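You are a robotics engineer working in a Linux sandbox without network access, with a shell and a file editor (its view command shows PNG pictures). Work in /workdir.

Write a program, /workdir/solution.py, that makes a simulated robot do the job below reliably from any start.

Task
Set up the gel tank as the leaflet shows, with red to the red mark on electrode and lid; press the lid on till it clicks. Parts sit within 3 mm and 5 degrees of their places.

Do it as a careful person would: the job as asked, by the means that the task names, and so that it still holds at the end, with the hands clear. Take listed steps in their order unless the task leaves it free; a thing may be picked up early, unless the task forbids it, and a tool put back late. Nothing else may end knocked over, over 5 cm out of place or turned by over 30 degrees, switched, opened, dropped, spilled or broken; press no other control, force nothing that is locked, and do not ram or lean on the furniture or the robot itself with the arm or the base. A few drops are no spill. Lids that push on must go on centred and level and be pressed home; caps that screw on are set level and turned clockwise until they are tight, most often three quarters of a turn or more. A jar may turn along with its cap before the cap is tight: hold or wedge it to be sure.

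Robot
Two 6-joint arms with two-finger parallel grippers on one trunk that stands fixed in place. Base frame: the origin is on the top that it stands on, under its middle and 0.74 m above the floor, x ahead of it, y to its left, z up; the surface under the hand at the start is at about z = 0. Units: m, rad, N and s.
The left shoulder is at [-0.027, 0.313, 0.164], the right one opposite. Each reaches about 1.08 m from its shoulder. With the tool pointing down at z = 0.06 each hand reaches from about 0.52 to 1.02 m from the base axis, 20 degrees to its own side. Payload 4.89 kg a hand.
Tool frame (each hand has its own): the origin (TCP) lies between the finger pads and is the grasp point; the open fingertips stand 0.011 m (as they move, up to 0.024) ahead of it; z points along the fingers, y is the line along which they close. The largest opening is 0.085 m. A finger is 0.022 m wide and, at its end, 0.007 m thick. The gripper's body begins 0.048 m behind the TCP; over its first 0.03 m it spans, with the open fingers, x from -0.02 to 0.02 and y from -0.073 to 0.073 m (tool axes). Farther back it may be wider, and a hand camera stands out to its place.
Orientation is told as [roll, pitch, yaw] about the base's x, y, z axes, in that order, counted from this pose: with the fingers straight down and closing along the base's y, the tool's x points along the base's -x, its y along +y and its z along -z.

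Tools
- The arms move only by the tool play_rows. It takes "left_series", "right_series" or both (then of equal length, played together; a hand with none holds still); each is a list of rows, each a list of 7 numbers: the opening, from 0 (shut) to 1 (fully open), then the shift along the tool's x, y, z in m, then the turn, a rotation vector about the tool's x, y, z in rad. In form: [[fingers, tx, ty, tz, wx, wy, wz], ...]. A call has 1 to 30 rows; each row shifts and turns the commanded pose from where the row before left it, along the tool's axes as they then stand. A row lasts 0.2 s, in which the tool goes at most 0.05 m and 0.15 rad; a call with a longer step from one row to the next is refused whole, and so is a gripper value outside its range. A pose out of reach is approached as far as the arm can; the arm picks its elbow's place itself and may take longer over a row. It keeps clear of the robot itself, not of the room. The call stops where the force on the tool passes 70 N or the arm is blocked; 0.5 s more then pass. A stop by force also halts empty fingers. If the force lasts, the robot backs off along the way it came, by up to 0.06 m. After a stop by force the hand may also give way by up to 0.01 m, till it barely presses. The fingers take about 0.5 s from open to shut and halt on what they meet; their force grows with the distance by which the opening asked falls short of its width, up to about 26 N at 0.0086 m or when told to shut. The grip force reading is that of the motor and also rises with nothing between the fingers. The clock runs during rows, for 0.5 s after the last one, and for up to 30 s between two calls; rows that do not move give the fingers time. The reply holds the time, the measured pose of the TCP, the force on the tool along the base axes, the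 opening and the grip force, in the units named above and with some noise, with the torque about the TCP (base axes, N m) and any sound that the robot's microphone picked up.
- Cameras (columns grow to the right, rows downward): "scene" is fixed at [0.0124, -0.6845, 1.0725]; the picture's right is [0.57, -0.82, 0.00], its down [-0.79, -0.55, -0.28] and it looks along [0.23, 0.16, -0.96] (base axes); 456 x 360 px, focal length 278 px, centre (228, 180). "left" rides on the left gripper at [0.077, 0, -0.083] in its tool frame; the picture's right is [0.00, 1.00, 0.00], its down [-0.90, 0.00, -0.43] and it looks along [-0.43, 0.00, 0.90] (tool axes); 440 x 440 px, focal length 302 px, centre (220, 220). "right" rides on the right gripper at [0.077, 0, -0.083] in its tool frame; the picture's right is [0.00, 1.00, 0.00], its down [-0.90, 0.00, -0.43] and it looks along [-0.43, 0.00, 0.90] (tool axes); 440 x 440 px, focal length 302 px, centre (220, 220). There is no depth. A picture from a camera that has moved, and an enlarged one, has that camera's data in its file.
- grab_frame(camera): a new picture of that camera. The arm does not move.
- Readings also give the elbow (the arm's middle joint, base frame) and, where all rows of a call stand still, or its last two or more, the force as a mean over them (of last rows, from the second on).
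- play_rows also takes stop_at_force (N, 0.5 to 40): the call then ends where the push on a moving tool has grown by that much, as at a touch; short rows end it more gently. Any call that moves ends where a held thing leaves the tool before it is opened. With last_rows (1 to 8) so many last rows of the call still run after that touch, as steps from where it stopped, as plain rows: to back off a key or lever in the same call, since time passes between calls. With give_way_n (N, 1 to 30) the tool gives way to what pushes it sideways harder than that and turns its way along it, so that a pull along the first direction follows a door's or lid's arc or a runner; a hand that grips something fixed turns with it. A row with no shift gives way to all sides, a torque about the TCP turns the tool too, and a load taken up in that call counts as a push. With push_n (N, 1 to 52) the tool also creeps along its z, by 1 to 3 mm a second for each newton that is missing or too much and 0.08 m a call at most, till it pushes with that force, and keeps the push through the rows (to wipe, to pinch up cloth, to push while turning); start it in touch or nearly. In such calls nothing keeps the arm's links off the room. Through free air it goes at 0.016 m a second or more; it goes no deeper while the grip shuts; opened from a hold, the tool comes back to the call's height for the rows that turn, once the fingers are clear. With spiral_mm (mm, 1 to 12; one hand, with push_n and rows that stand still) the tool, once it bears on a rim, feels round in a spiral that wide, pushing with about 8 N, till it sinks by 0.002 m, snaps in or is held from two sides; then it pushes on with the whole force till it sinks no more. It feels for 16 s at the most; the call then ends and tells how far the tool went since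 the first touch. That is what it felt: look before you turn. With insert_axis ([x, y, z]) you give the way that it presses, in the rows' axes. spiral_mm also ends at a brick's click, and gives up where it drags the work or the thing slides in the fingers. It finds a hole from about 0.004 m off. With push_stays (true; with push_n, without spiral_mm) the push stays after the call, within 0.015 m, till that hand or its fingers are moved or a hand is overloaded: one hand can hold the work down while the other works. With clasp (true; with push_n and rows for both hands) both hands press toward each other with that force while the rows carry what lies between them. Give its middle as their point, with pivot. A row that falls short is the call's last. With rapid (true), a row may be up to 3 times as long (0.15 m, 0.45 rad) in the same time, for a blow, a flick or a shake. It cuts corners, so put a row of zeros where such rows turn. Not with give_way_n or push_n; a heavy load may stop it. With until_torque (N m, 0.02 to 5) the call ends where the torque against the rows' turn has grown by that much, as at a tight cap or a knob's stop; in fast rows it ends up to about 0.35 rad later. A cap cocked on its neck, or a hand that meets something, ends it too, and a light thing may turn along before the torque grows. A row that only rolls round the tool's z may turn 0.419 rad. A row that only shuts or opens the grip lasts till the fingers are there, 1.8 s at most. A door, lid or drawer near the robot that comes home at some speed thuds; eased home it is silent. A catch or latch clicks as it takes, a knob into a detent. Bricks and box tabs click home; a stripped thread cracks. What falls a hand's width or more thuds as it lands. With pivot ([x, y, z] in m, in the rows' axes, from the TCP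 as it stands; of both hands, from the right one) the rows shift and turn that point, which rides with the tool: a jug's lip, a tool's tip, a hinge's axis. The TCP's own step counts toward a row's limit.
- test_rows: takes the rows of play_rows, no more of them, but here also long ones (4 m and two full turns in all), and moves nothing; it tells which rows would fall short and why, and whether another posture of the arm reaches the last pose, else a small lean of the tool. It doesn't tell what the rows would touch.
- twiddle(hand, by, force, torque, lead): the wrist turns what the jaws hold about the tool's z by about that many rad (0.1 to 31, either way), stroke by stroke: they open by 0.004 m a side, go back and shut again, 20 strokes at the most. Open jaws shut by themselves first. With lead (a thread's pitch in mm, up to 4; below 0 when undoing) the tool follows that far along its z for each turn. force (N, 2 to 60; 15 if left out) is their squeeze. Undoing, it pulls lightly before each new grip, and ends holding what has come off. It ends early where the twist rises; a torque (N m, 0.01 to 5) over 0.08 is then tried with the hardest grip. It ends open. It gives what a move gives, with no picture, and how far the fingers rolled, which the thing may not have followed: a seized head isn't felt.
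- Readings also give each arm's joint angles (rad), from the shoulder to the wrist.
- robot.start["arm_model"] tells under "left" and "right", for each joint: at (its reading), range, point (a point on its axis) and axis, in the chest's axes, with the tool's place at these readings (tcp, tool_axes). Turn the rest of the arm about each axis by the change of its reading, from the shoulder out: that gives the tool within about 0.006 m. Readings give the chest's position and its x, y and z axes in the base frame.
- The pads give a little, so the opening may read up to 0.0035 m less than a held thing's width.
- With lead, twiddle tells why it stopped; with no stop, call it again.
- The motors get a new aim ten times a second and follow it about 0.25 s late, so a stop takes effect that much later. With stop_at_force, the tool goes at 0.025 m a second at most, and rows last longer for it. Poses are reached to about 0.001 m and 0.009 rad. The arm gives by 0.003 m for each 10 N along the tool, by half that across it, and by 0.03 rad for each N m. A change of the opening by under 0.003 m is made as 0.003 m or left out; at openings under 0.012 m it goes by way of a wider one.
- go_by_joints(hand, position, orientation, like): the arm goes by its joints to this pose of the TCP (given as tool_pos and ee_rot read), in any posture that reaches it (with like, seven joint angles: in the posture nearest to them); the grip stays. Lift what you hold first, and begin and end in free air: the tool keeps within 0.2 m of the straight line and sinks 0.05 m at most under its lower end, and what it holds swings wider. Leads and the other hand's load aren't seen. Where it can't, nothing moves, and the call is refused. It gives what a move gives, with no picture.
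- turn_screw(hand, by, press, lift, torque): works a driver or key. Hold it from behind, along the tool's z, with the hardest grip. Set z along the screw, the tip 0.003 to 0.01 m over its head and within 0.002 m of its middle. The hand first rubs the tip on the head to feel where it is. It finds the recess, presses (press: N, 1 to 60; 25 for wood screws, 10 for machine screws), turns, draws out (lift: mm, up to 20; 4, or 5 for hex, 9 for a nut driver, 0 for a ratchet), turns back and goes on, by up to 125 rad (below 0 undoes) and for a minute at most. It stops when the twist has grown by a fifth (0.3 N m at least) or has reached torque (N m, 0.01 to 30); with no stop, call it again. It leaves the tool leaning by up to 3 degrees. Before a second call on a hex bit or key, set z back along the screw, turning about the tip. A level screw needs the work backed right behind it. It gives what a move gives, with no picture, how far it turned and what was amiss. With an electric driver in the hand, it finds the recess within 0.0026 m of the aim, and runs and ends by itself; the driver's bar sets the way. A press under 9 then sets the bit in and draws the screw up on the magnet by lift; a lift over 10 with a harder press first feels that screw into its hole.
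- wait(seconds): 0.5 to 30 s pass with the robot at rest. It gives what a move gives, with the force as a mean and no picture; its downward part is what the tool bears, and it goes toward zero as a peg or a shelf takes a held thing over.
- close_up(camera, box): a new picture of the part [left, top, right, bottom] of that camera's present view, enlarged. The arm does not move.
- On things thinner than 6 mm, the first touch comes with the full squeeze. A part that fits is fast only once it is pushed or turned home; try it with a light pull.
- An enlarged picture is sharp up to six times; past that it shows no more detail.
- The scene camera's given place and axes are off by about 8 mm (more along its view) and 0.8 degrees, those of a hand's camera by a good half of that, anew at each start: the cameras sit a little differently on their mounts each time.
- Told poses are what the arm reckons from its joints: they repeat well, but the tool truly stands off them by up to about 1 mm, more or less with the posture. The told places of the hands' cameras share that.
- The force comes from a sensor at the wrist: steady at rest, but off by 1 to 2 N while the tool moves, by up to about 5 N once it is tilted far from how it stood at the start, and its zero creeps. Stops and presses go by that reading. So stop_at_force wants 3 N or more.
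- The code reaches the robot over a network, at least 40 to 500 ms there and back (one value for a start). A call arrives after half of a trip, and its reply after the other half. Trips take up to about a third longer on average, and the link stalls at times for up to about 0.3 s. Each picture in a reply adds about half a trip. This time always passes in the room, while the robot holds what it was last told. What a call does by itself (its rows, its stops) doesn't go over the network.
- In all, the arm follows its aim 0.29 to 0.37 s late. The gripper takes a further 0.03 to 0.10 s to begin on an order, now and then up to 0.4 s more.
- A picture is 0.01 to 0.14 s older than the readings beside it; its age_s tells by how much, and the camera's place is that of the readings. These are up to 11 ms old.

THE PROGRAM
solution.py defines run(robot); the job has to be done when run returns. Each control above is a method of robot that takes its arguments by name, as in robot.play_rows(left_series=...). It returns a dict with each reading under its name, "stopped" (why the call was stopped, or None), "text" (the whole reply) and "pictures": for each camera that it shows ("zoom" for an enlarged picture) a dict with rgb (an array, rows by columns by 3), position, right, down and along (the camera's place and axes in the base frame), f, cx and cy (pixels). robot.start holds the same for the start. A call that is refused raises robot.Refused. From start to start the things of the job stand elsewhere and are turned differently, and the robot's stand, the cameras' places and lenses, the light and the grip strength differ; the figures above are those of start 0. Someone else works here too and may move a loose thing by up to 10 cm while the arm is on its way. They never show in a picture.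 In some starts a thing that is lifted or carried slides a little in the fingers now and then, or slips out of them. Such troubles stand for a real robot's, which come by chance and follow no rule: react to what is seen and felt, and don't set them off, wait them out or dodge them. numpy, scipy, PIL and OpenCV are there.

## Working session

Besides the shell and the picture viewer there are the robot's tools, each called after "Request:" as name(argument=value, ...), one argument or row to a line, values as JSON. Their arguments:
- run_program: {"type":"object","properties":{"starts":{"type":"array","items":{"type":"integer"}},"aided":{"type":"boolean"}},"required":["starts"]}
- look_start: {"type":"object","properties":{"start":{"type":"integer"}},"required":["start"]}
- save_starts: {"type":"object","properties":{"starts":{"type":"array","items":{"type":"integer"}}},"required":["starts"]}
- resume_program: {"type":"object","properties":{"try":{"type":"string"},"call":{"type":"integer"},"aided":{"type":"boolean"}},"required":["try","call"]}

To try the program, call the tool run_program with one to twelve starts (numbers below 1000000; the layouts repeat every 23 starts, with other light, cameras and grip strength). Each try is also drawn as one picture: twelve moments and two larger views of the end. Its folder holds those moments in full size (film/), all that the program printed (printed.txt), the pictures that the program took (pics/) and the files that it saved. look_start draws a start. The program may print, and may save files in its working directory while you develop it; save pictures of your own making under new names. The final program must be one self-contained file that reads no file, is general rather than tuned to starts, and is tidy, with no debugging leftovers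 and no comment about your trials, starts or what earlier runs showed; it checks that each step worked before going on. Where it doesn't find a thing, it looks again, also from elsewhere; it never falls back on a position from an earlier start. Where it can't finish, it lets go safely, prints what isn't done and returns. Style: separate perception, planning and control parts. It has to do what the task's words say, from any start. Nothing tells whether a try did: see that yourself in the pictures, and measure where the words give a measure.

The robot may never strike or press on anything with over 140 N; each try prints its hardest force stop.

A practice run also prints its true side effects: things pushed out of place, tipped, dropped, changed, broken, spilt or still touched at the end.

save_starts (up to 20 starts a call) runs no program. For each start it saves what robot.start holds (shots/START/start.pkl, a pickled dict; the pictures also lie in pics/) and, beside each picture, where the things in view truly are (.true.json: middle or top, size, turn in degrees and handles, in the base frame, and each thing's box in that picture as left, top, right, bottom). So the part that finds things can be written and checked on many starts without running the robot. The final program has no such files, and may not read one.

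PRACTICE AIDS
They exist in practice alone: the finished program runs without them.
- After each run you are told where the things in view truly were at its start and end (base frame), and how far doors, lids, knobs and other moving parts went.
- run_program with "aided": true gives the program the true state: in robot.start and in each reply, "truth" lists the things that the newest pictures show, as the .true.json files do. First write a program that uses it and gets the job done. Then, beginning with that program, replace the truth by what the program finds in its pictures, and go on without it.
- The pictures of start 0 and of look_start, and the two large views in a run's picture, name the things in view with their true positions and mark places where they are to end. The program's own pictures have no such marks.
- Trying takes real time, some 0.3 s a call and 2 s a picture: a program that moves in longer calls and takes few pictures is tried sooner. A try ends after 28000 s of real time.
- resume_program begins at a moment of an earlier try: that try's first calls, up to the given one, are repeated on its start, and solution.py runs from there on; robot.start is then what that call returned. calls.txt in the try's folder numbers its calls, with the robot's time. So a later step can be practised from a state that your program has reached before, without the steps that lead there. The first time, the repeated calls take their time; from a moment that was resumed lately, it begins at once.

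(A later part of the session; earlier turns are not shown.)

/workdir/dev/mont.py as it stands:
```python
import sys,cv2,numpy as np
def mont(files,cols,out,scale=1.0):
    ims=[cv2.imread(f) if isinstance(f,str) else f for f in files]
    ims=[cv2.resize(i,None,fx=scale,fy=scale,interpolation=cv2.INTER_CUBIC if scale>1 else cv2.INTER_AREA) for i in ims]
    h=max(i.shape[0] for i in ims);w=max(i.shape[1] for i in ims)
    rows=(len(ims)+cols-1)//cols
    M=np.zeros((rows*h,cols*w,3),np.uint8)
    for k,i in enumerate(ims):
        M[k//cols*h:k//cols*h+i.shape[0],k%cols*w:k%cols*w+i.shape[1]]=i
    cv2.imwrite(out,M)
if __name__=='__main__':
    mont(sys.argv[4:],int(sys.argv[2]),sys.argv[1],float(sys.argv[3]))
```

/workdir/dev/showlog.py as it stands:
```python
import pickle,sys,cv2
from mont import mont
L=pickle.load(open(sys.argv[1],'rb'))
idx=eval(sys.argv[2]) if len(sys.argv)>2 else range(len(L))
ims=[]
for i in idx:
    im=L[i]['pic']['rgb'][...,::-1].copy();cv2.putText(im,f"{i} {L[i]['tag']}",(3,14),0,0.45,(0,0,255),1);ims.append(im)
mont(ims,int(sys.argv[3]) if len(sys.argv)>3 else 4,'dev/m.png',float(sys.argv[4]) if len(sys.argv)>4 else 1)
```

Request:
run_program(
  starts=[1],
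  aided=true,
)

```text
start 1: the program ran to its end; ended at 113 s after 80 calls; force stops 0; side effects: none; picture: runs/006_start1/film.png
truly, at the start (base frame, m): gel tank middle [0.63, 0.283, 0.024], turned 133.0 degrees; gel carrier middle [0.503, 0.197, 0.018], turned 163.0 degrees; black electrode plate middle [0.238, 0.153, 0.038], turned 45.0 degrees; red electrode plate middle [0.268, 0.183, 0.038], turned 45.0 degrees; casting gate middle [0.298, 0.213, 0.025], turned 45.0 degrees; casting gate middle [0.327, 0.243, 0.025], turned 45.0 degrees; green well comb middle [0.786, 0.546, 0.028], turned 45.0 degrees; yellow well comb middle [0.727, 0.486, 0.028], turned 45.0 degrees; purple well comb middle [0.757, 0.516, 0.028], turned 45.0 degrees; safety lid middle [0.652, 0.699, 0.032], turned 1.0 degrees; gel tank leaflet middle [0.359, 0.51, 0.133], turned 41.0 degrees
truly, at the end (base frame, m): gel tank middle [0.63, 0.283, 0.024], turned 133.0 degrees; gel carrier middle [0.503, 0.197, 0.018], turned 163.0 degrees; black electrode plate middle [0.238, 0.153, 0.038], turned 45.0 degrees; red electrode plate middle [0.268, 0.183, 0.038], turned 45.0 degrees; casting gate middle [0.298, 0.213, 0.025], turned 45.0 degrees; casting gate middle [0.327, 0.243, 0.025], turned 45.0 degrees; green well comb middle [0.786, 0.546, 0.028], turned 45.0 degrees; yellow well comb middle [0.727, 0.486, 0.028], turned 45.0 degrees; purple well comb middle [0.757, 0.516, 0.028], turned 45.0 degrees; safety lid middle [0.652, 0.699, 0.032], turned 1.0 degrees; gel tank leaflet middle [0.371, 0.535, 0.133], turned 39.0 degrees
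 0.2] rot [0.0027 0.0077 0.0042] t 33.4 F [1.4, -0.9, -0.1]
move err mm [ 0.6  0.2 -0.6] rot [ 0.0031 -0.0027 -0.001 ] t 35.9 F [0.5, 0.5, 0.6]
move err mm [-0.5  0.  -0.5] rot [-0.0022 -0.0023 -0.0055] t 39.5 F [0.5, 0.6, -0.1]
move err mm [0.7 0.5 0.1] rot [-0.0003  0.0032  0.0029] t 42.0 F [0.4, 0.2, 0.7]
move err mm [-0.7 -0.8  0.4] rot [-0.0001 -0.0048 -0.0023] t 46.0 F [0.9, 0.0, 0.1]
move err mm [-0.3 -0.1 -0.7] rot [0.0028 0.0028 0.0064] t 48.8 F [0.7, 0.7, -0.2]
move err mm [ 0.7 -0.3  0.4] rot [ 0.0007 -0.0003  0.0002] t 51.9 F [1.0, 0.0, -0.1]
move err mm [ 8.  -8.5 10.6] rot [ 0.0628  0.0653 -0.0023] t 53.7 F [0.9, -0.4, 0.2]
move err mm [ 0.1  0.4 -0.4] rot [-0.0019 -0.0016  0.0009] t 57.5 F [0.5, -1.3, -0.1]
move err mm [-0.3 -0.3 -0.4] rot [-0.0025 -0.0001 -0.0061] t 59.9 F [0.7, -1.2, 0.5]
move err mm [-0.1  0.3  1.3] rot [0.0014 0.0026 0.0006] t 62.6 F [0.5, -1.4, -0.1]
move err mm [-0.6  0.7 -0.9] rot [0.0009 0.0004 0.0009] t 64.0 F [0.8, -0.9, -0.1]
move err mm [ 0.2 -0.4  0.2] rot [0.0035 0.     0.0035] t 67.7 F [0.9, -1.2, -0.2]
move err mm [26.2 -1.7 31.1] rot [ 0.0229 -0.0023 -0.3751] t 69.5 F [1.0, -0.3, 0.7]
move err mm [-0.4  0.2 -0.5] rot [ 0.0027  0.0036 -0.0008] t 72.6 F [0.3, 0.4, -0.1]
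move err mm [-0.2 -0.7  0.2] rot [ 0.0017 -0.0046 -0.0017] t 74.4 F [0.7, 0.4, -0.2]
move err mm [ 0.3  1.1 -1.4] rot [-0.004  0.004  0.002] t 78.5 F [0.3, -0.2, 0.0]
move err mm [-0.6 -0.2  0.3] rot [ 0.0015 -0.003  -0.001 ] t 80.3 F [0.3, 0.6, 0.2]
move err mm [0.2 0.5 0.4] rot [-0.0038  0.0038 -0.0004] t 82.3 F [0.1, 1.2, 0.7]
move err mm [-0.1 -0.7  0.4] rot [ 0.0043 -0.0014 -0.0013] t 85.4 F [0.5, 0.2, 0.0]
move err mm [-0.2 -0.5 -0.6] rot [ 0.0009 -0.0034 -0.0025] t 87.2 F [0.6, -1.8, 0.1]
move err mm [0.4 0.1 0.6] rot [-0.0006 -0.0012  0.0037] t 90.8 F [1.1, -1.2, -0.3]
move err mm [-0.9  0.5 -0.5] rot [ 0.0029  0.0055 -0.0007] t 93.3 F [0.8, 0.5, 0.3]
move err mm [ 0.3 -0.2  0.2] rot [ 0.0008 -0.0004 -0.001 ] t 96.5 F [0.4, -0.2, -0.1]
move err mm [ 0.1 -0.1 -0.2] rot [-0.0023 -0.001  -0.001 ] t 98.3 F [1.0, -0.6, 0.7]
move err mm [-0.2 -0.2  0.7] rot [-0.001 -0.002  0.002] t 101.9 F [0.4, 0.4, 0.4]
move err mm [ 0.5  0.5 -1. ] rot [-0.0025  0.0007 -0.0032] t 104.5 F [0.9, -1.2, 0.2]
move err mm [-1.5  0.  -0.7] rot [ 0.0001 -0.0018  0.0061] t 106.9 F [1.0, -1.9, 0.3]
move err mm [ 0.4 -0.2  1.3] rot [-0.0009  0.0016  0.0044] t 110.1 F [0.2, 0.5, 0.0]
move err mm [-0.4  0.6 -0.4] rot [ 0.0001  0.0035 -0.0068] t 112.0 F [0.1, 1.9, -0.1]
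```

```bash
cd /workdir; python3 dev/showlog.py runs/006_start1/log.pkl "range(7,39,2)" 4 1
```

```text
(no output)
```

View /workdir/dev/m.png

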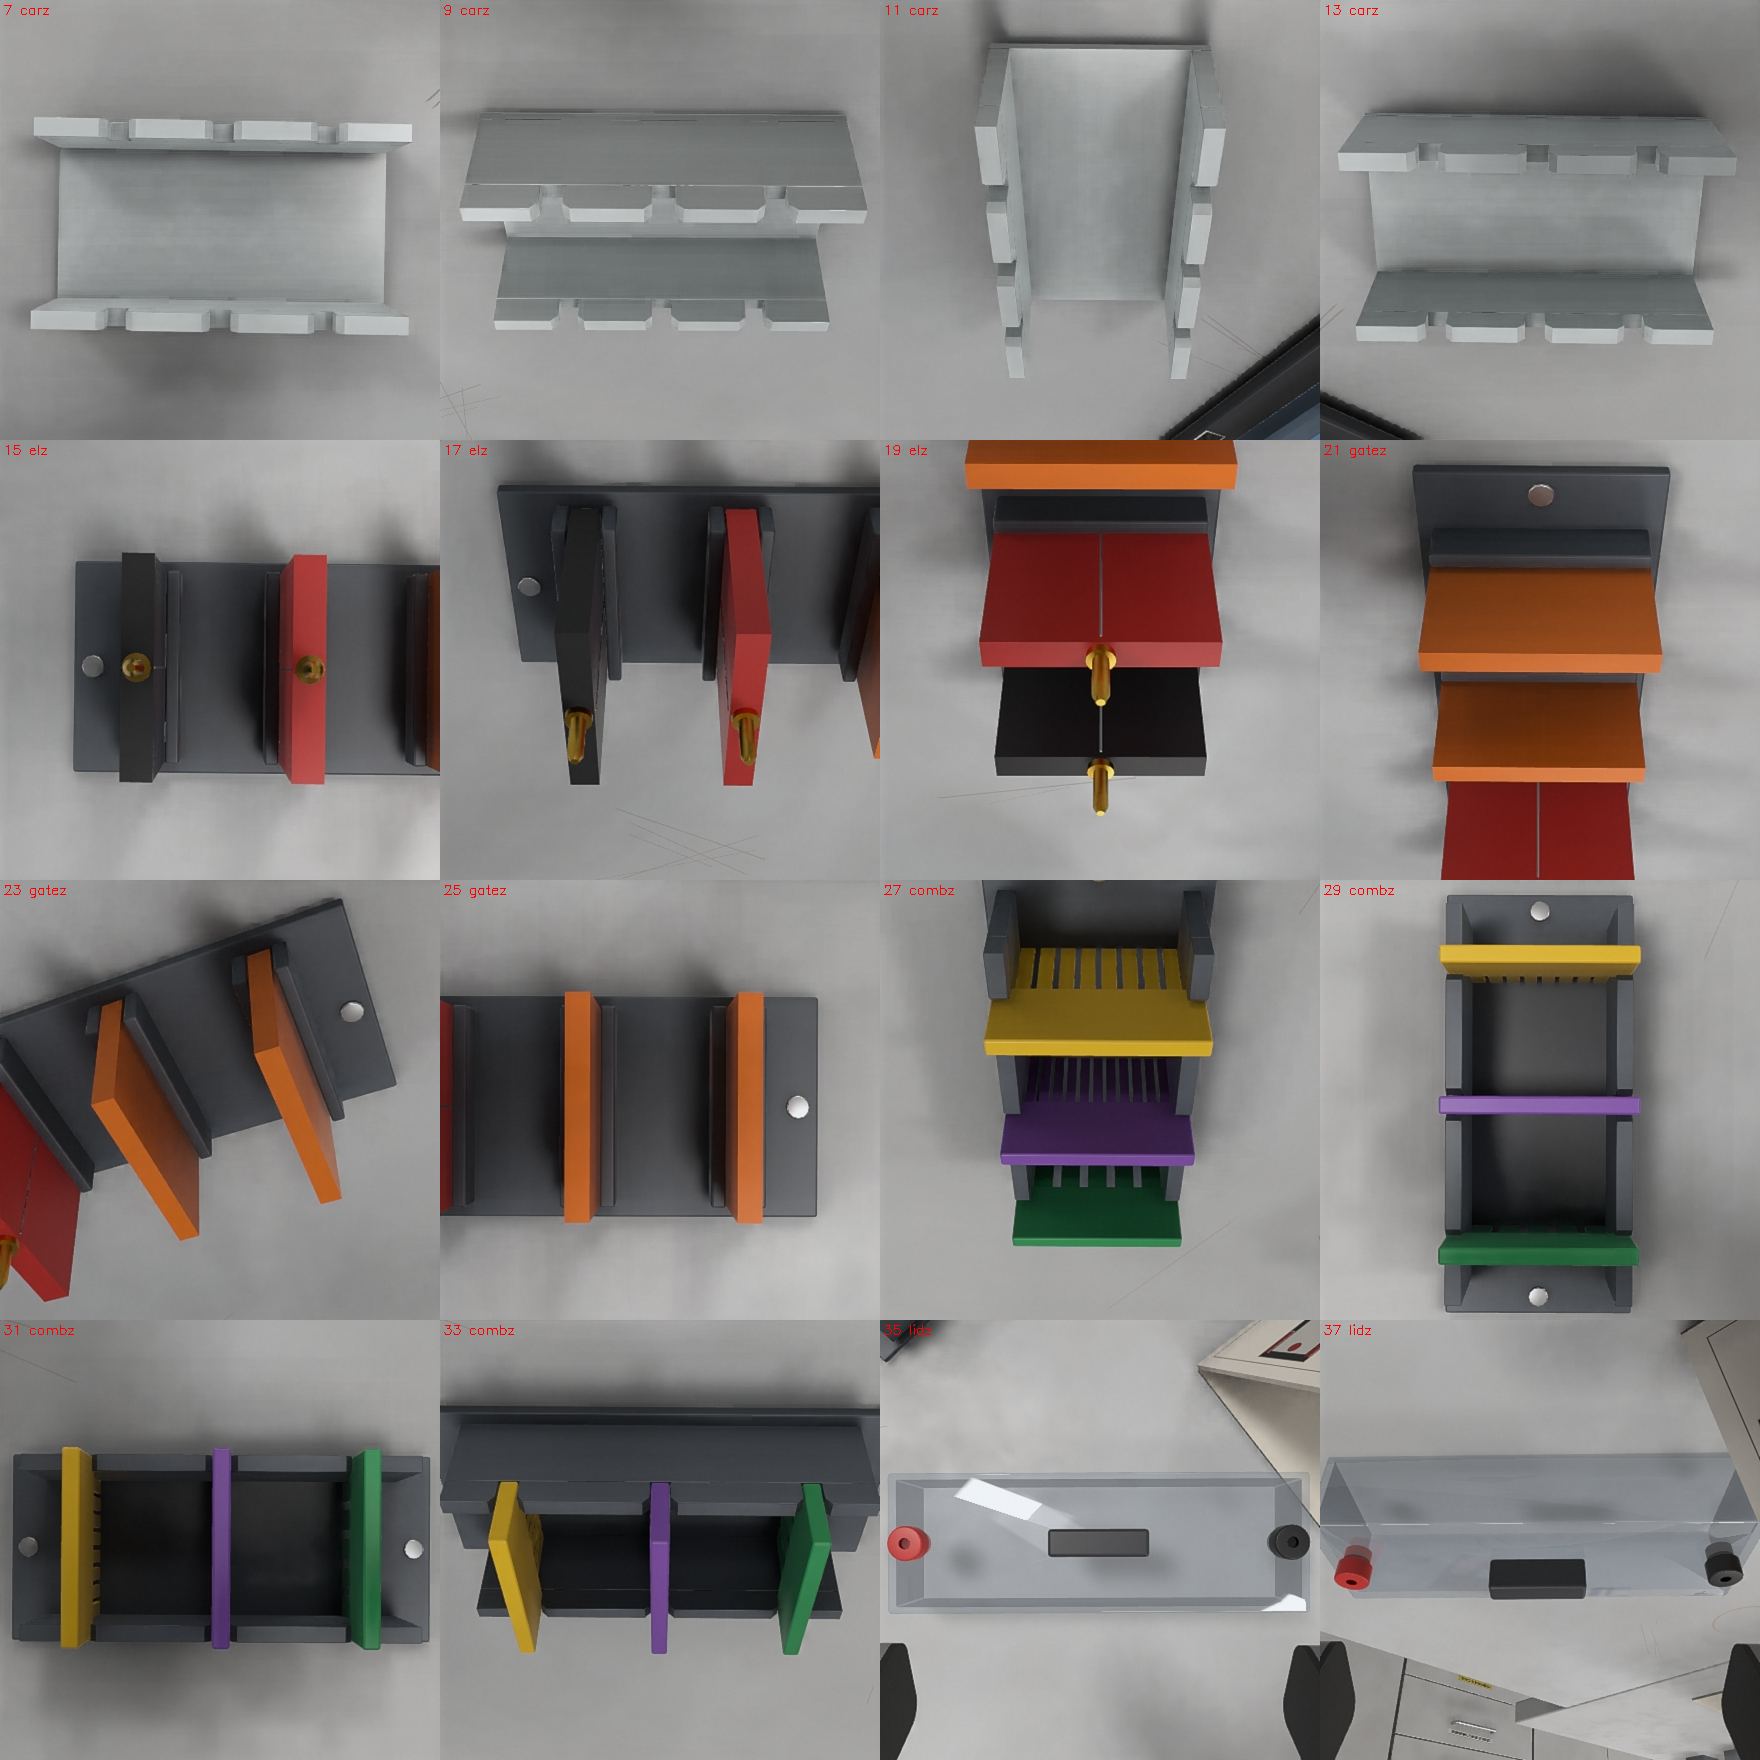

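View /workdir/runs/006_start1/film.png

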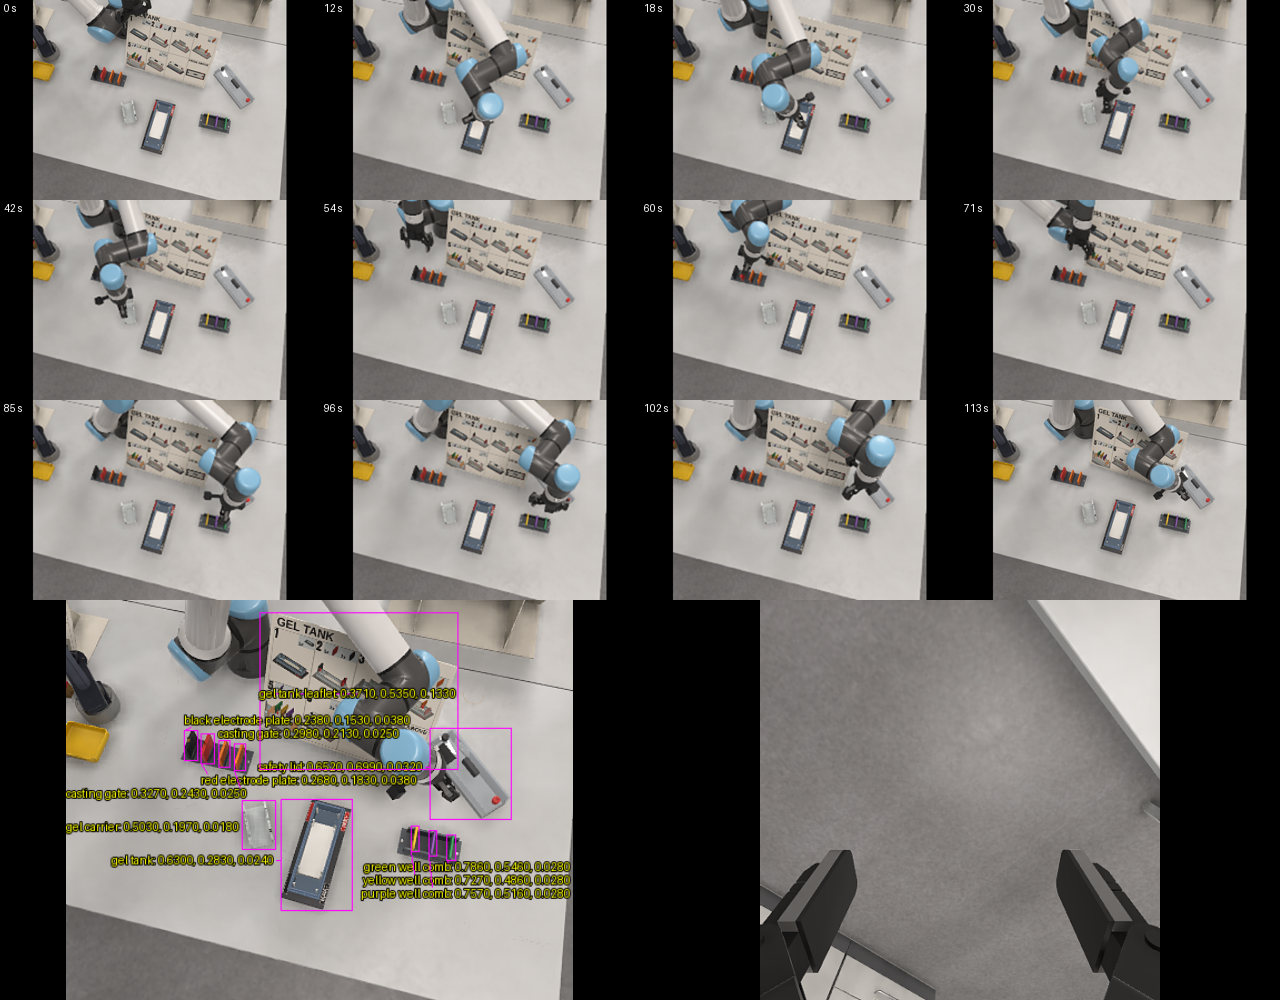

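```bash
cd /workdir; cat > dev/meas.py <<'E'
"""parametric multi-view edge fit, for measuring"""
import pickle,numpy as np,cv2
from scipy.spatial.transform import Rotation as Rot
from scipy.optimize import least_squares
from scipy.ndimage import map_coordinates
from mont import mont
class V:
    def __init__(s,P):
        s.rgb=P['rgb'];s.p=np.array(P['position']);R=np.array([P['right'],P['down'],P['along']]).T
        u,_,vt=np.linalg.svd(R);s.R=u@vt;s.f=P['f'];s.c=np.array([P['cx'],P['cy']])
        s.g=cv2.GaussianBlur(s.rgb.astype('f4'),(0,0),0.8)
    def cam(s,q):
        dR=Rot.from_rotvec([q['rx'],q['ry'],q['rz']]).as_matrix()
        return s.p+s.R@np.array([q['tx'],q['ty'],q['tz']]),s.R@dR
    def proj(s,X,q):
        p,R=s.cam(q);d=(X-p)@R;n=d[...,:2]/d[...,2:]
        n=n*(1+q['k1']*(n**2).sum(-1,keepdims=True))
        return s.c+s.f*(1+q['df'])*n-0.5
CAL=dict(tx=0,ty=0,tz=0,rx=0,ry=0,rz=0,df=0,k1=0)
def world(X,q,n):
    c,s=np.cos(q[n+'a']),np.sin(q[n+'a'])
    return X@np.array([[c,s,0],[-s,c,0],[0,0,1]])+[q[n+'x'],q[n+'y'],0]
def rect(x0,x1,y0,y1,z,m=0.0015):
    return [((x0+m,y0,z),(x1-m,y0,z)),((x0+m,y1,z),(x1-m,y1,z)),((x0,y0+m,z),(x0,y1-m,z)),((x1,y0+m,z),(x1,y1-m,z))]
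def samples(models,q,N=None):
    A=[];B=[];n=[]
    for name,fn in models.items():
        S=np.array(fn(q),float);A.append(world(S[:,0],q,name));B.append(world(S[:,1],q,name));n+=[name]*len(S)
    A=np.vstack(A);B=np.vstack(B)
    if N is None: N=np.maximum(3,(np.linalg.norm(B-A,axis=1)/0.002).astype(int))
    i=np.repeat(np.arange(len(A)),N);t=np.concatenate([(np.arange(k)+.5)/k for k in N])
    return A[i]+(B-A)[i]*t[:,None],(B-A)[i]/np.linalg.norm(B-A,axis=1)[i,None],N,np.array(n)[i]
def fit(views,models,q,free,ranges=(6,4,3,2,1.2,.8,.6),thr=2.5):
    for rg in ranges:
        X,D,N,names=samples(models,q);obs=[]
        for v,which in views:
            u=v.proj(X,q);t=v.proj(X+D*1e-3,q)-u;t/=np.linalg.norm(t,axis=1)[:,None];n=t[:,::-1]*[1,-1]
            k=v.f/np.linalg.norm(X-v.p,axis=1)*1e-3
            ok=np.where((u>5).all(1)&(u<434).all(1)&np.isin(names,which))[0]
            if not len(ok):continue
            r=max(rg*np.median(k[ok]),2);s=np.arange(-np.ceil(r)-1,np.ceil(r)+1.01,0.5)
            pts=u[ok,None]+n[ok,None]*s[None,:,None]
            pr=sum(np.stack([map_coordinates(v.g[...,c],[pts[...,1]+o*t[ok,1:],pts[...,0]+o*t[ok,:1]],order=1,mode='nearest') for c in range(3)],-1) for o in(-1.5,0,1.5))/3
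            g=np.linalg.norm(pr[:,2:]-pr[:,:-2],axis=2)/1.73;s=s[1:-1]
            j=np.argmax(g[:,1:-1],1)+1;I=np.arange(len(j));a,b,c=g[I,j-1],g[I,j],g[I,j+1]
            good=(b>thr)&(b>=a)&(b>=c);off=s[j]+0.25*(a-c)/(a-2*b+c-1e-6)
            ok=ok[good];obs.append((v,ok,u[ok]+n[ok]*off[good,None],n[ok],k[ok]))
        def res(x):
            qq={**q,**dict(zip(free,x))};X=samples(models,qq,N)[0]
            return np.concatenate([((v.proj(X[ok],qq)-m)*n).sum(1)/k for v,ok,m,n,k in obs])
        o=least_squares(res,[q[k] for k in free],loss='cauchy',f_scale=max(rg*0.2,0.12),x_scale=1e-3,max_nfev=15)
        q.update(zip(free,o.x))
    print('n',len(o.fun),'median mm',np.median(np.abs(o.fun)).round(3),{k:round(float(q[k])*1e3,2) for k in free})
    return q
def draw(views,models,q,cols=4,sc=1,out='dev/m.png'):
    X,D,N,names=samples(models,q);ims=[]
    for v,which in views:
        im=cv2.resize(v.rgb[...,::-1],None,fx=sc,fy=sc,interpolation=cv2.INTER_CUBIC)
        for u in (v.proj(X[np.isin(names,which)],q)+.5)*sc-.5:
            if np.abs(u).max()<5000: cv2.circle(im,tuple((u*16).round().astype(int).tolist()),10,(0,255,0),-1,cv2.LINE_AA,4)
        ims.append(im)
    mont(ims,cols,out)
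L5=[V(e['pic']) for e in pickle.load(open('runs/005_start1/log.pkl','rb'))]
L6=[V(e['pic']) for e in pickle.load(open('runs/006_start1/log.pkl','rb'))]
E
cat > dev/m1.py <<'E'
from meas import *
q=dict(CAL,Tx=.63,Ty=.283,Ta=np.radians(133),bz=.005,pl=.0635,pw=.028,pz=.018,l0=.068,l1=.117,w0=.036,w1=.048,bl=.125,bw=.05,
 Kx=.757,Ky=.516,Ka=np.radians(45),kz=.05,kw=.028,kt=.0025,kd=.042,
 Gx=.3125,Gy=.228,Ga=np.radians(45),gz=.046,gw=.028,gt=.003,gd=.021)
def tank(q):
    return rect(-q['bl'],q['bl'],-q['bw'],q['bw'],q['bz'],.004)
def combs(q):
    return sum((rect(k*q['kd']-q['kt'],k*q['kd']+q['kt'],-q['kw'],q['kw'],q['kz'],.001) for k in(-1,0,1)),[])
def gates(q):
    return sum((rect(k*q['gd']-q['gt'],k*q['gd']+q['gt'],-q['gw'],q['gw'],q['gz'],.001) for k in(-1,1)),[])
M=dict(T=tank,K=combs,G=gates)
vs=[(L5[i],['T']) for i in (0,4,6,8)]+[(L6[i],['T']) for i in (1,3,5)]+[(L6[i],['K']) for i in (27,29,31,33)]+[(L6[i],['G']) for i in (21,23,25)]
cal=['tx','ty','tz','rx','ry','rz']
fit(vs[:7],M,q,cal+['Tx','Ty','Ta'],ranges=(9,7,5,4,3,2))
fit(vs,M,q,cal+['Tx','Ty','Ta','Kx','Ky','Ka','Gx','Gy','Ga','bz'],ranges=(2,2,1.2,.8))
pickle.dump(q,open('dev/q.pkl','wb'))
draw(vs,M,q,5,0.85)
E
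python3 dev/m1.py
```

```text
n 1971 median mm 0.466 {'tx': -1.47, 'ty': 6.59, 'tz': 7.17, 'rx': 28.45, 'ry': 7.1, 'rz': -7.23, 'Tx': 631.73, 'Ty': 281.68, 'Ta': 2313.93}
n 2698 median mm 0.432 {'tx': -0.93, 'ty': 4.69, 'tz': 8.13, 'rx': 23.04, 'ry': 5.1, 'rz': -7.17, 'Tx': 631.83, 'Ty': 281.48, 'Ta': 2314.56, 'Kx': 757.82, 'Ky': 514.95, 'Ka': 787.27, 'Gx': 312.79, 'Gy': 227.29, 'Ga': 789.0, 'bz': 3.67}
```

View /workdir/dev/m.png

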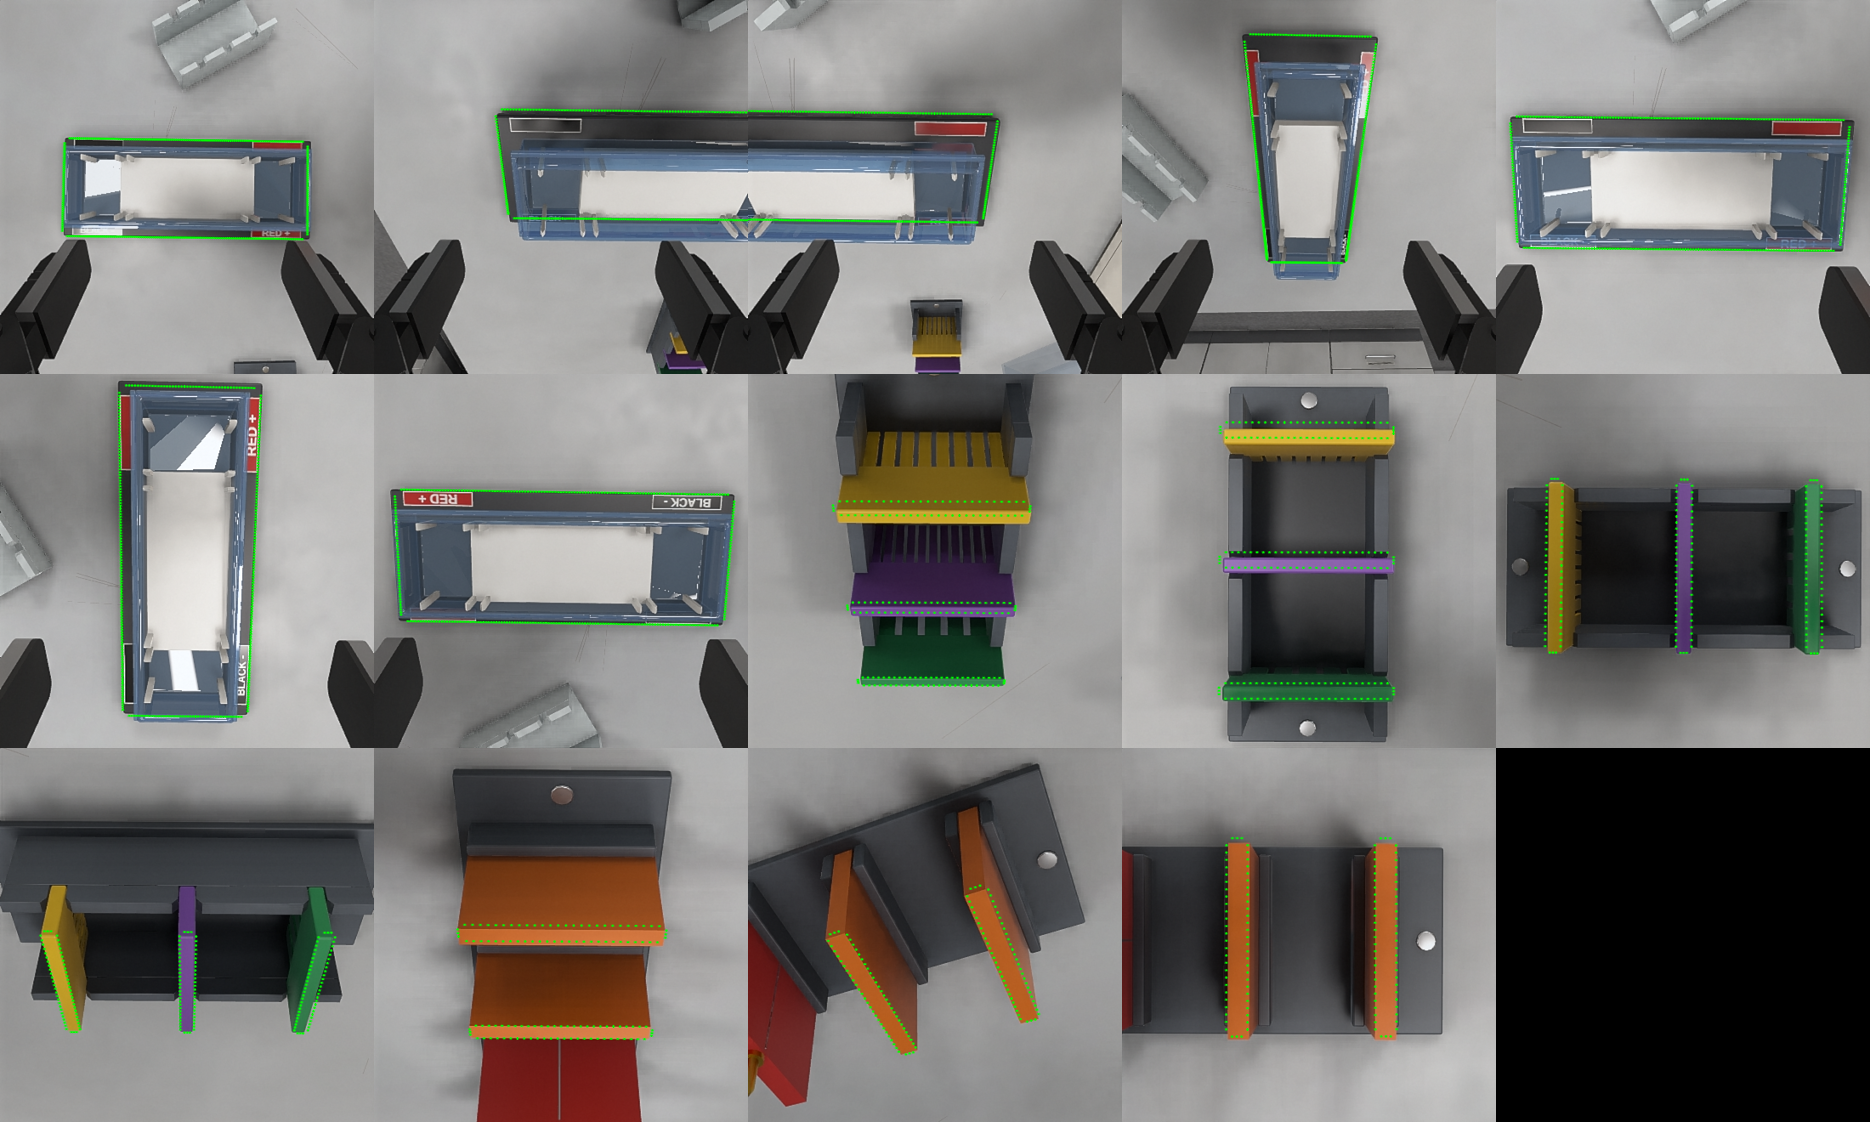

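```bash
cd /workdir; cat > dev/m1.py <<'E'
from meas import *
q=dict(CAL,Tx=.63,Ty=.283,Ta=np.radians(133),
 Kx=.757,Ky=.516,Ka=np.radians(45),kz=.05,kw=.028,kt=.0025,kd=.042,
 Gx=.3125,Gy=.228,Ga=np.radians(45),gz=.046,gw=.028,gt=.003,gd=.021,
 Ex=.253,Ey=.168,Ea=np.radians(45),ez=.056,ew=.028,et=.004,ed=.021,
 Cx=.503,Cy=.197,Ca=np.radians(163),cz=.036,cl=.05,cw=.028,ci=.023,nd=.026,nw=.005)
def combs(q):
    return sum((rect(k*q['kd']-q['kt'],k*q['kd']+q['kt'],-q['kw'],q['kw'],q['kz'],.001) for k in(-1,0,1)),[])
def gates(q):
    return sum((rect(k*q['gd']-q['gt'],k*q['gd']+q['gt'],-q['gw'],q['gw'],q['gz'],.001) for k in(-1,1)),[])
def els(q):
    return sum((rect(k*q['ed']-q['et'],k*q['ed']+q['et'],-q['ew'],q['ew'],q['ez'],.001) for k in(-1,1)),[])
def car(q):
    e=[-q['cl'],-q['nd']-q['nw'],-q['nd']+q['nw'],-q['nw'],q['nw'],q['nd']-q['nw'],q['nd']+q['nw'],q['cl']]
    return sum((rect(e[2*i],e[2*i+1],*sorted((s*q['ci'],s*q['cw'])),q['cz'],.0008) for i in range(4) for s in(-1,1)),[])
M=dict(K=combs,G=gates,E=els,C=car)
vs=[(L6[i],['K']) for i in (27,29,31,33)]+[(L6[i],['G']) for i in (21,23,25)]+[(L6[i],['E']) for i in (15,17,19)]+[(L6[i],['C']) for i in (7,9,11,13)]
cal=['tx','ty','tz','rx','ry','rz']
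P=lambda s:[a+b for a in s for b in 'xya']
if __name__=='__main__':
    fit(vs[:4],M,q,['tx','ty'],ranges=(3,3,2))
    fit(vs[:7],M,q,cal+P('KG'),ranges=(2,2,1.2,.8))
    fit(vs[7:10],M,q,['ez'],ranges=(3,3,2,2))
    fit(vs[:10],M,q,cal+P('KGE')+['ez'],ranges=(2,1.2,.8))
    fit(vs[10:],M,q,P('C')+['nd','nw','ci'],ranges=(2,2,1.2,.8))
    fit(vs,M,q,cal+P('KGEC')+'ez kw kt kd gw gt gd ew et ed cl cw ci nd nw kz cz'.split(),ranges=(1.2,.8,.6))
    pickle.dump(q,open('dev/q.pkl','wb'))
    fit(vs,M,dict(q),cal+P('KGEC')+'df k1 ez kw kt kd gw gt gd ew et ed cl cw ci nd nw kz cz'.split(),ranges=(.8,.6))
    draw(vs,M,q,5,0.85)
E
python3 dev/m1.py
```

```text
n 711 median mm 0.776 {'tx': 0.48, 'ty': -1.91}
n 1044 median mm 0.098 {'tx': -1.87, 'ty': -0.98, 'tz': 5.3, 'rx': 1.83, 'ry': 10.49, 'rz': -15.37, 'Kx': 757.3, 'Ky': 515.61, 'Ka': 794.12, 'Gx': 313.17, 'Gy': 227.53, 'Ga': 796.94}
n 328 median mm 0.558 {'ez': 55.5}
n 1390 median mm 0.088 {'tx': -1.77, 'ty': -1.08, 'tz': 5.35, 'rx': 1.35, 'ry': 9.93, 'rz': -14.28, 'Kx': 757.29, 'Ky': 515.6, 'Ka': 792.83, 'Gx': 313.15, 'Gy': 227.53, 'Ga': 795.66, 'Ex': 253.81, 'Ey': 168.07, 'Ea': 794.39, 'ez': 55.99}
n 665 median mm 0.165 {'Cx': 503.88, 'Cy': 196.78, 'Ca': 2845.86, 'nd': 28.17, 'nw': 4.87, 'ci': 23.06}
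n 2024 median mm 0.084 {'tx': -1.39, 'ty': -1.01, 'tz': 6.53, 'rx': 0.89, 'ry': 8.99, 'rz': -15.42, 'Kx': 757.35, 'Ky': 515.8, 'Ka': 794.46, 'Gx': 313.19, 'Gy': 227.36, 'Ga': 798.41, 'Ex': 254.03, 'Ey': 168.08, 'Ea': 795.48, 'Cx': 503.91, 'Cy': 196.74, 'Ca': 2847.54, 'ez': 56.28, 'kw': 27.74, 'kt': 2.45, 'kd': 41.79, 'gw': 27.91, 'gt': 3.02, 'gd': 20.87, 'ew': 27.84, 'et': 4.0, 'ed': 20.86, 'cl': 49.67, 'cw': 27.82, 'ci': 22.95, 'nd': 27.91, 'nw': 4.86, 'kz': 49.94, 'cz': 36.27}
n 2023 median mm 0.082 {'tx': -1.5, 'ty': -0.74, 'tz': 10.37, 'rx': 2.26, 'ry': 9.76, 'rz': -15.56, 'Kx': 757.36, 'Ky': 515.8, 'Ka': 794.41, 'Gx': 313.22, 'Gy': 227.39, 'Ga': 799.74, 'Ex': 254.01, 'Ey': 168.12, 'Ea': 795.74, 'Cx': 503.92, 'Cy': 196.75, 'Ca': 2847.64, 'df': -16.78, 'k1': -12.18, 'ez': 56.27, 'kw': 27.66, 'kt': 2.45, 'kd': 41.68, 'gw': 27.93, 'gt': 3.02, 'gd': 20.86, 'ew': 27.82, 'et': 3.99, 'ed': 20.84, 'cl': 49.56, 'cw': 27.76, 'ci': 22.89, 'nd': 27.84, 'nw': 4.85, 'kz': 49.95, 'cz': 36.27}
```

View /workdir/dev/m.png

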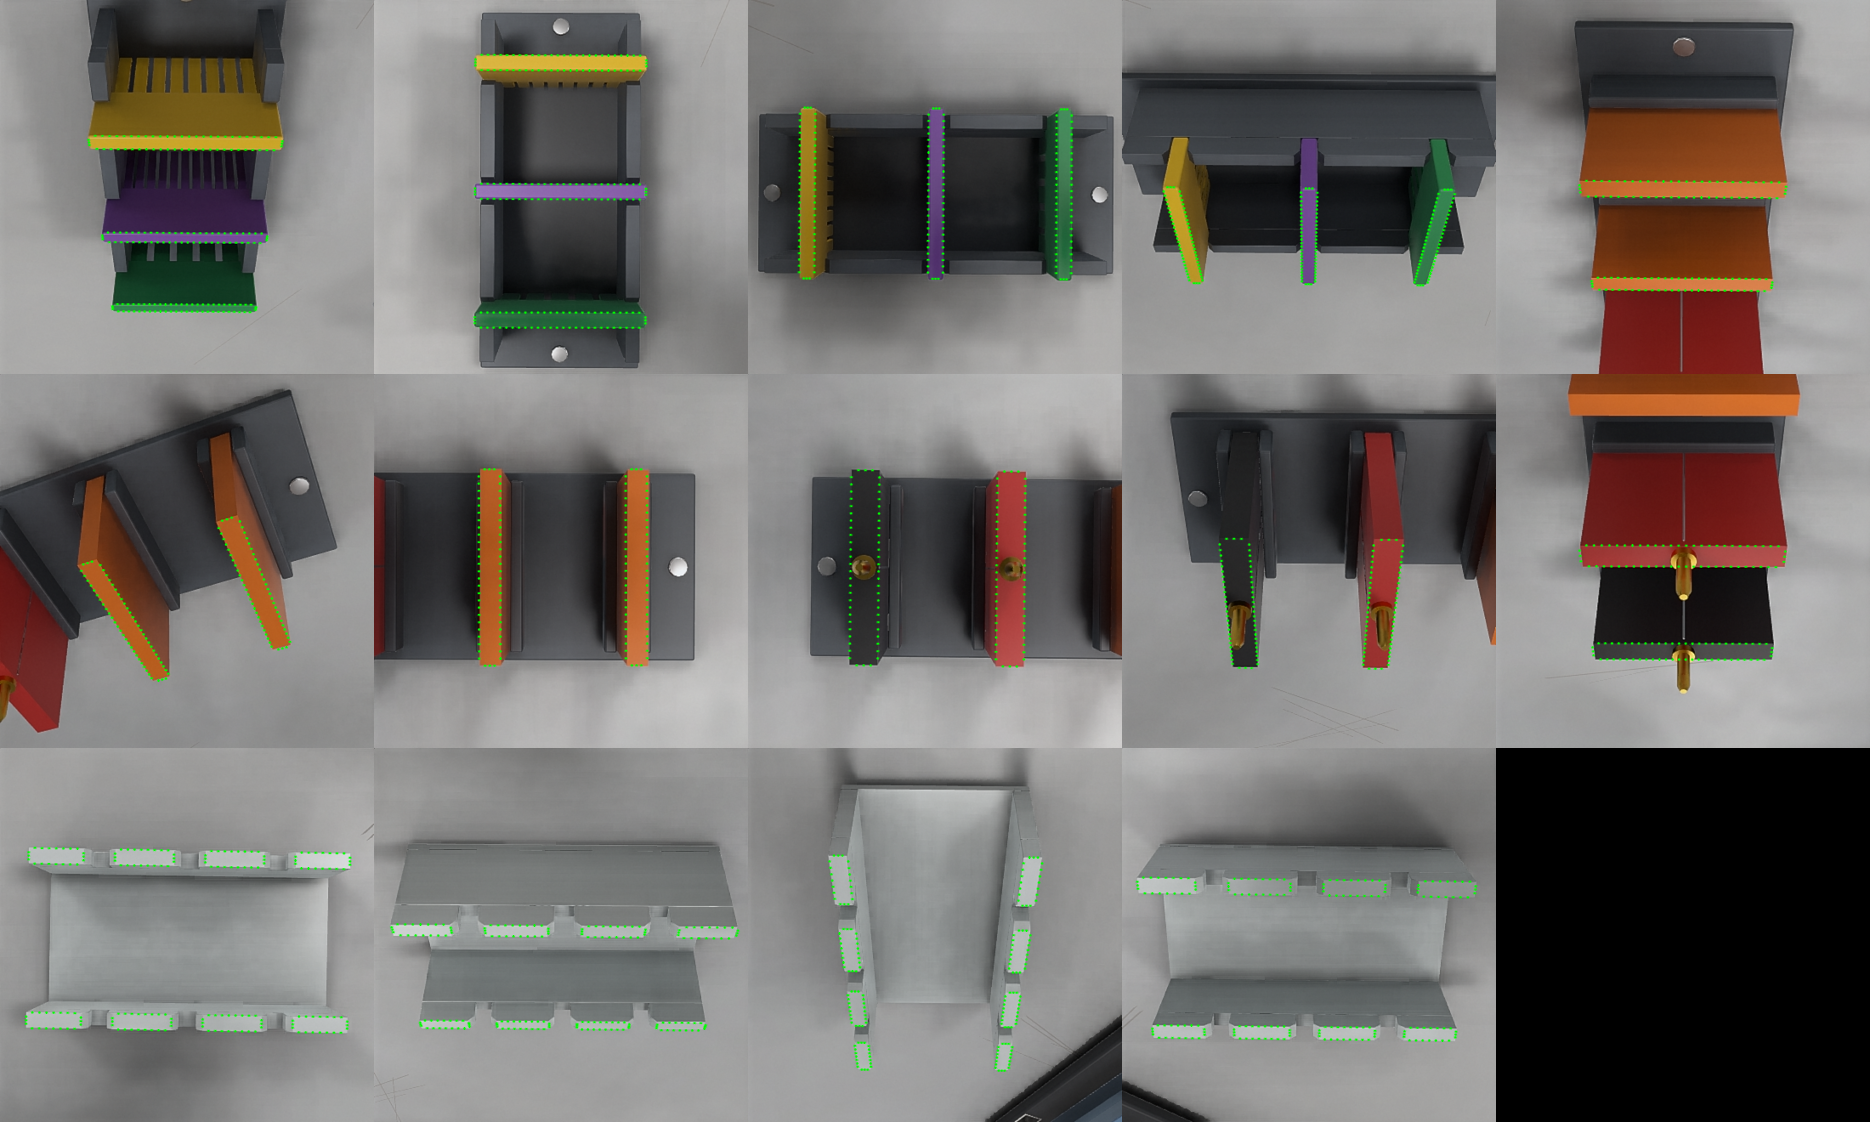

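```bash
cd /workdir; cat > dev/ortho.py <<'E'
from meas import *
def ortho(v,q,n,O,U,Vv,ur,vr,s=5,grid=10):
    """plane O+u*U+v*Vv in object frame (mm)"""
    uu,vv=np.meshgrid(np.arange(ur[0],ur[1],1/s),np.arange(vr[1],vr[0],-1/s))
    X=(np.array(O)+uu[...,None]*np.array(U)+vv[...,None]*np.array(Vv))*1e-3
    p=v.proj(world(X.reshape(-1,3),q,n),q).reshape(*uu.shape,2).astype('f4')
    im=cv2.remap(v.rgb[...,::-1].copy(),p[...,0],p[...,1],cv2.INTER_CUBIC)
    ov=im.copy()
    for u in range(int(np.ceil(ur[0]/grid))*grid,int(ur[1]),grid):
        x=int(round((u-ur[0])*s));cv2.line(ov,(x,0),(x,9999),(0,255,255),1);cv2.putText(im,str(u),(x+2,12),0,.4,(0,255,0),1)
    for w in range(int(np.ceil(vr[0]/grid))*grid,int(vr[1]),grid):
        y=int(round((vr[1]-w)*s));cv2.line(ov,(0,y),(9999,y),(0,255,255),1);cv2.putText(im,str(w),(2,y-2),0,.4,(0,255,0),1)
    return cv2.addWeighted(im,.75,ov,.25,0)
E
cat > dev/m2.py <<'E'
from ortho import *
q=pickle.load(open('dev/q.pkl','rb'))
q.update(pl=.065,pz=.018,l0=.066,l1=.116,w0=.039,w1=.048,bz=.004,bl=.125,bw=.05)
def tank(q):
    S=[((s*q['pl'],-.018,q['pz']),(s*q['pl'],.018,q['pz'])) for s in(-1,1)]
    for s in(-1,1):
        for t in(-1,1):
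            S+=[((s*(q['l0']+.003),t*q['w1'],q['bz']),(s*(q['l1']-.003),t*q['w1'],q['bz']))]
            S+=[((s*l,t*.042,q['bz']),(s*l,t*.047,q['bz'])) for l in (q['l0'],q['l1'])]
    return S
M=dict(T=tank)
vs=[(L5[i],['T']) for i in (1,3,5,7,9,11)]+[(L6[i],['T']) for i in (1,3,5)]
fit(vs,M,q,'Tx Ty Ta pl pz l0 l1 w1 bz'.split(),ranges=(3,2,1.5,1,.6))
pickle.dump(q,open('dev/q2.pkl','wb'))
mont([ortho(L5[7],q,'T',(0,-25,0),(1,0,0),(0,0,1),(35,125),(-5,60),9,5),
 ortho(L5[7],q,'T',(0,0,q['bz']*1e3),(1,0,0),(0,1,0),(35,125),(-5,60),9,5),
 ortho(L5[3],q,'T',(0,0,48),(1,0,0),(0,1,0),(35,125),(-45,45),9,5),
 ortho(L5[11],q,'T',(0,0,48),(1,0,0),(0,1,0),(35,125),(-45,45),9,5)],2,'dev/m.png')
E
python3 dev/m2.py
```

```text
n 684 median mm 0.281 {'Tx': 630.8, 'Ty': 282.77, 'Ta': 2323.8, 'pl': 63.73, 'pz': 25.17, 'l0': 64.6, 'l1': 115.66, 'w1': 48.75, 'bz': 7.01}
```

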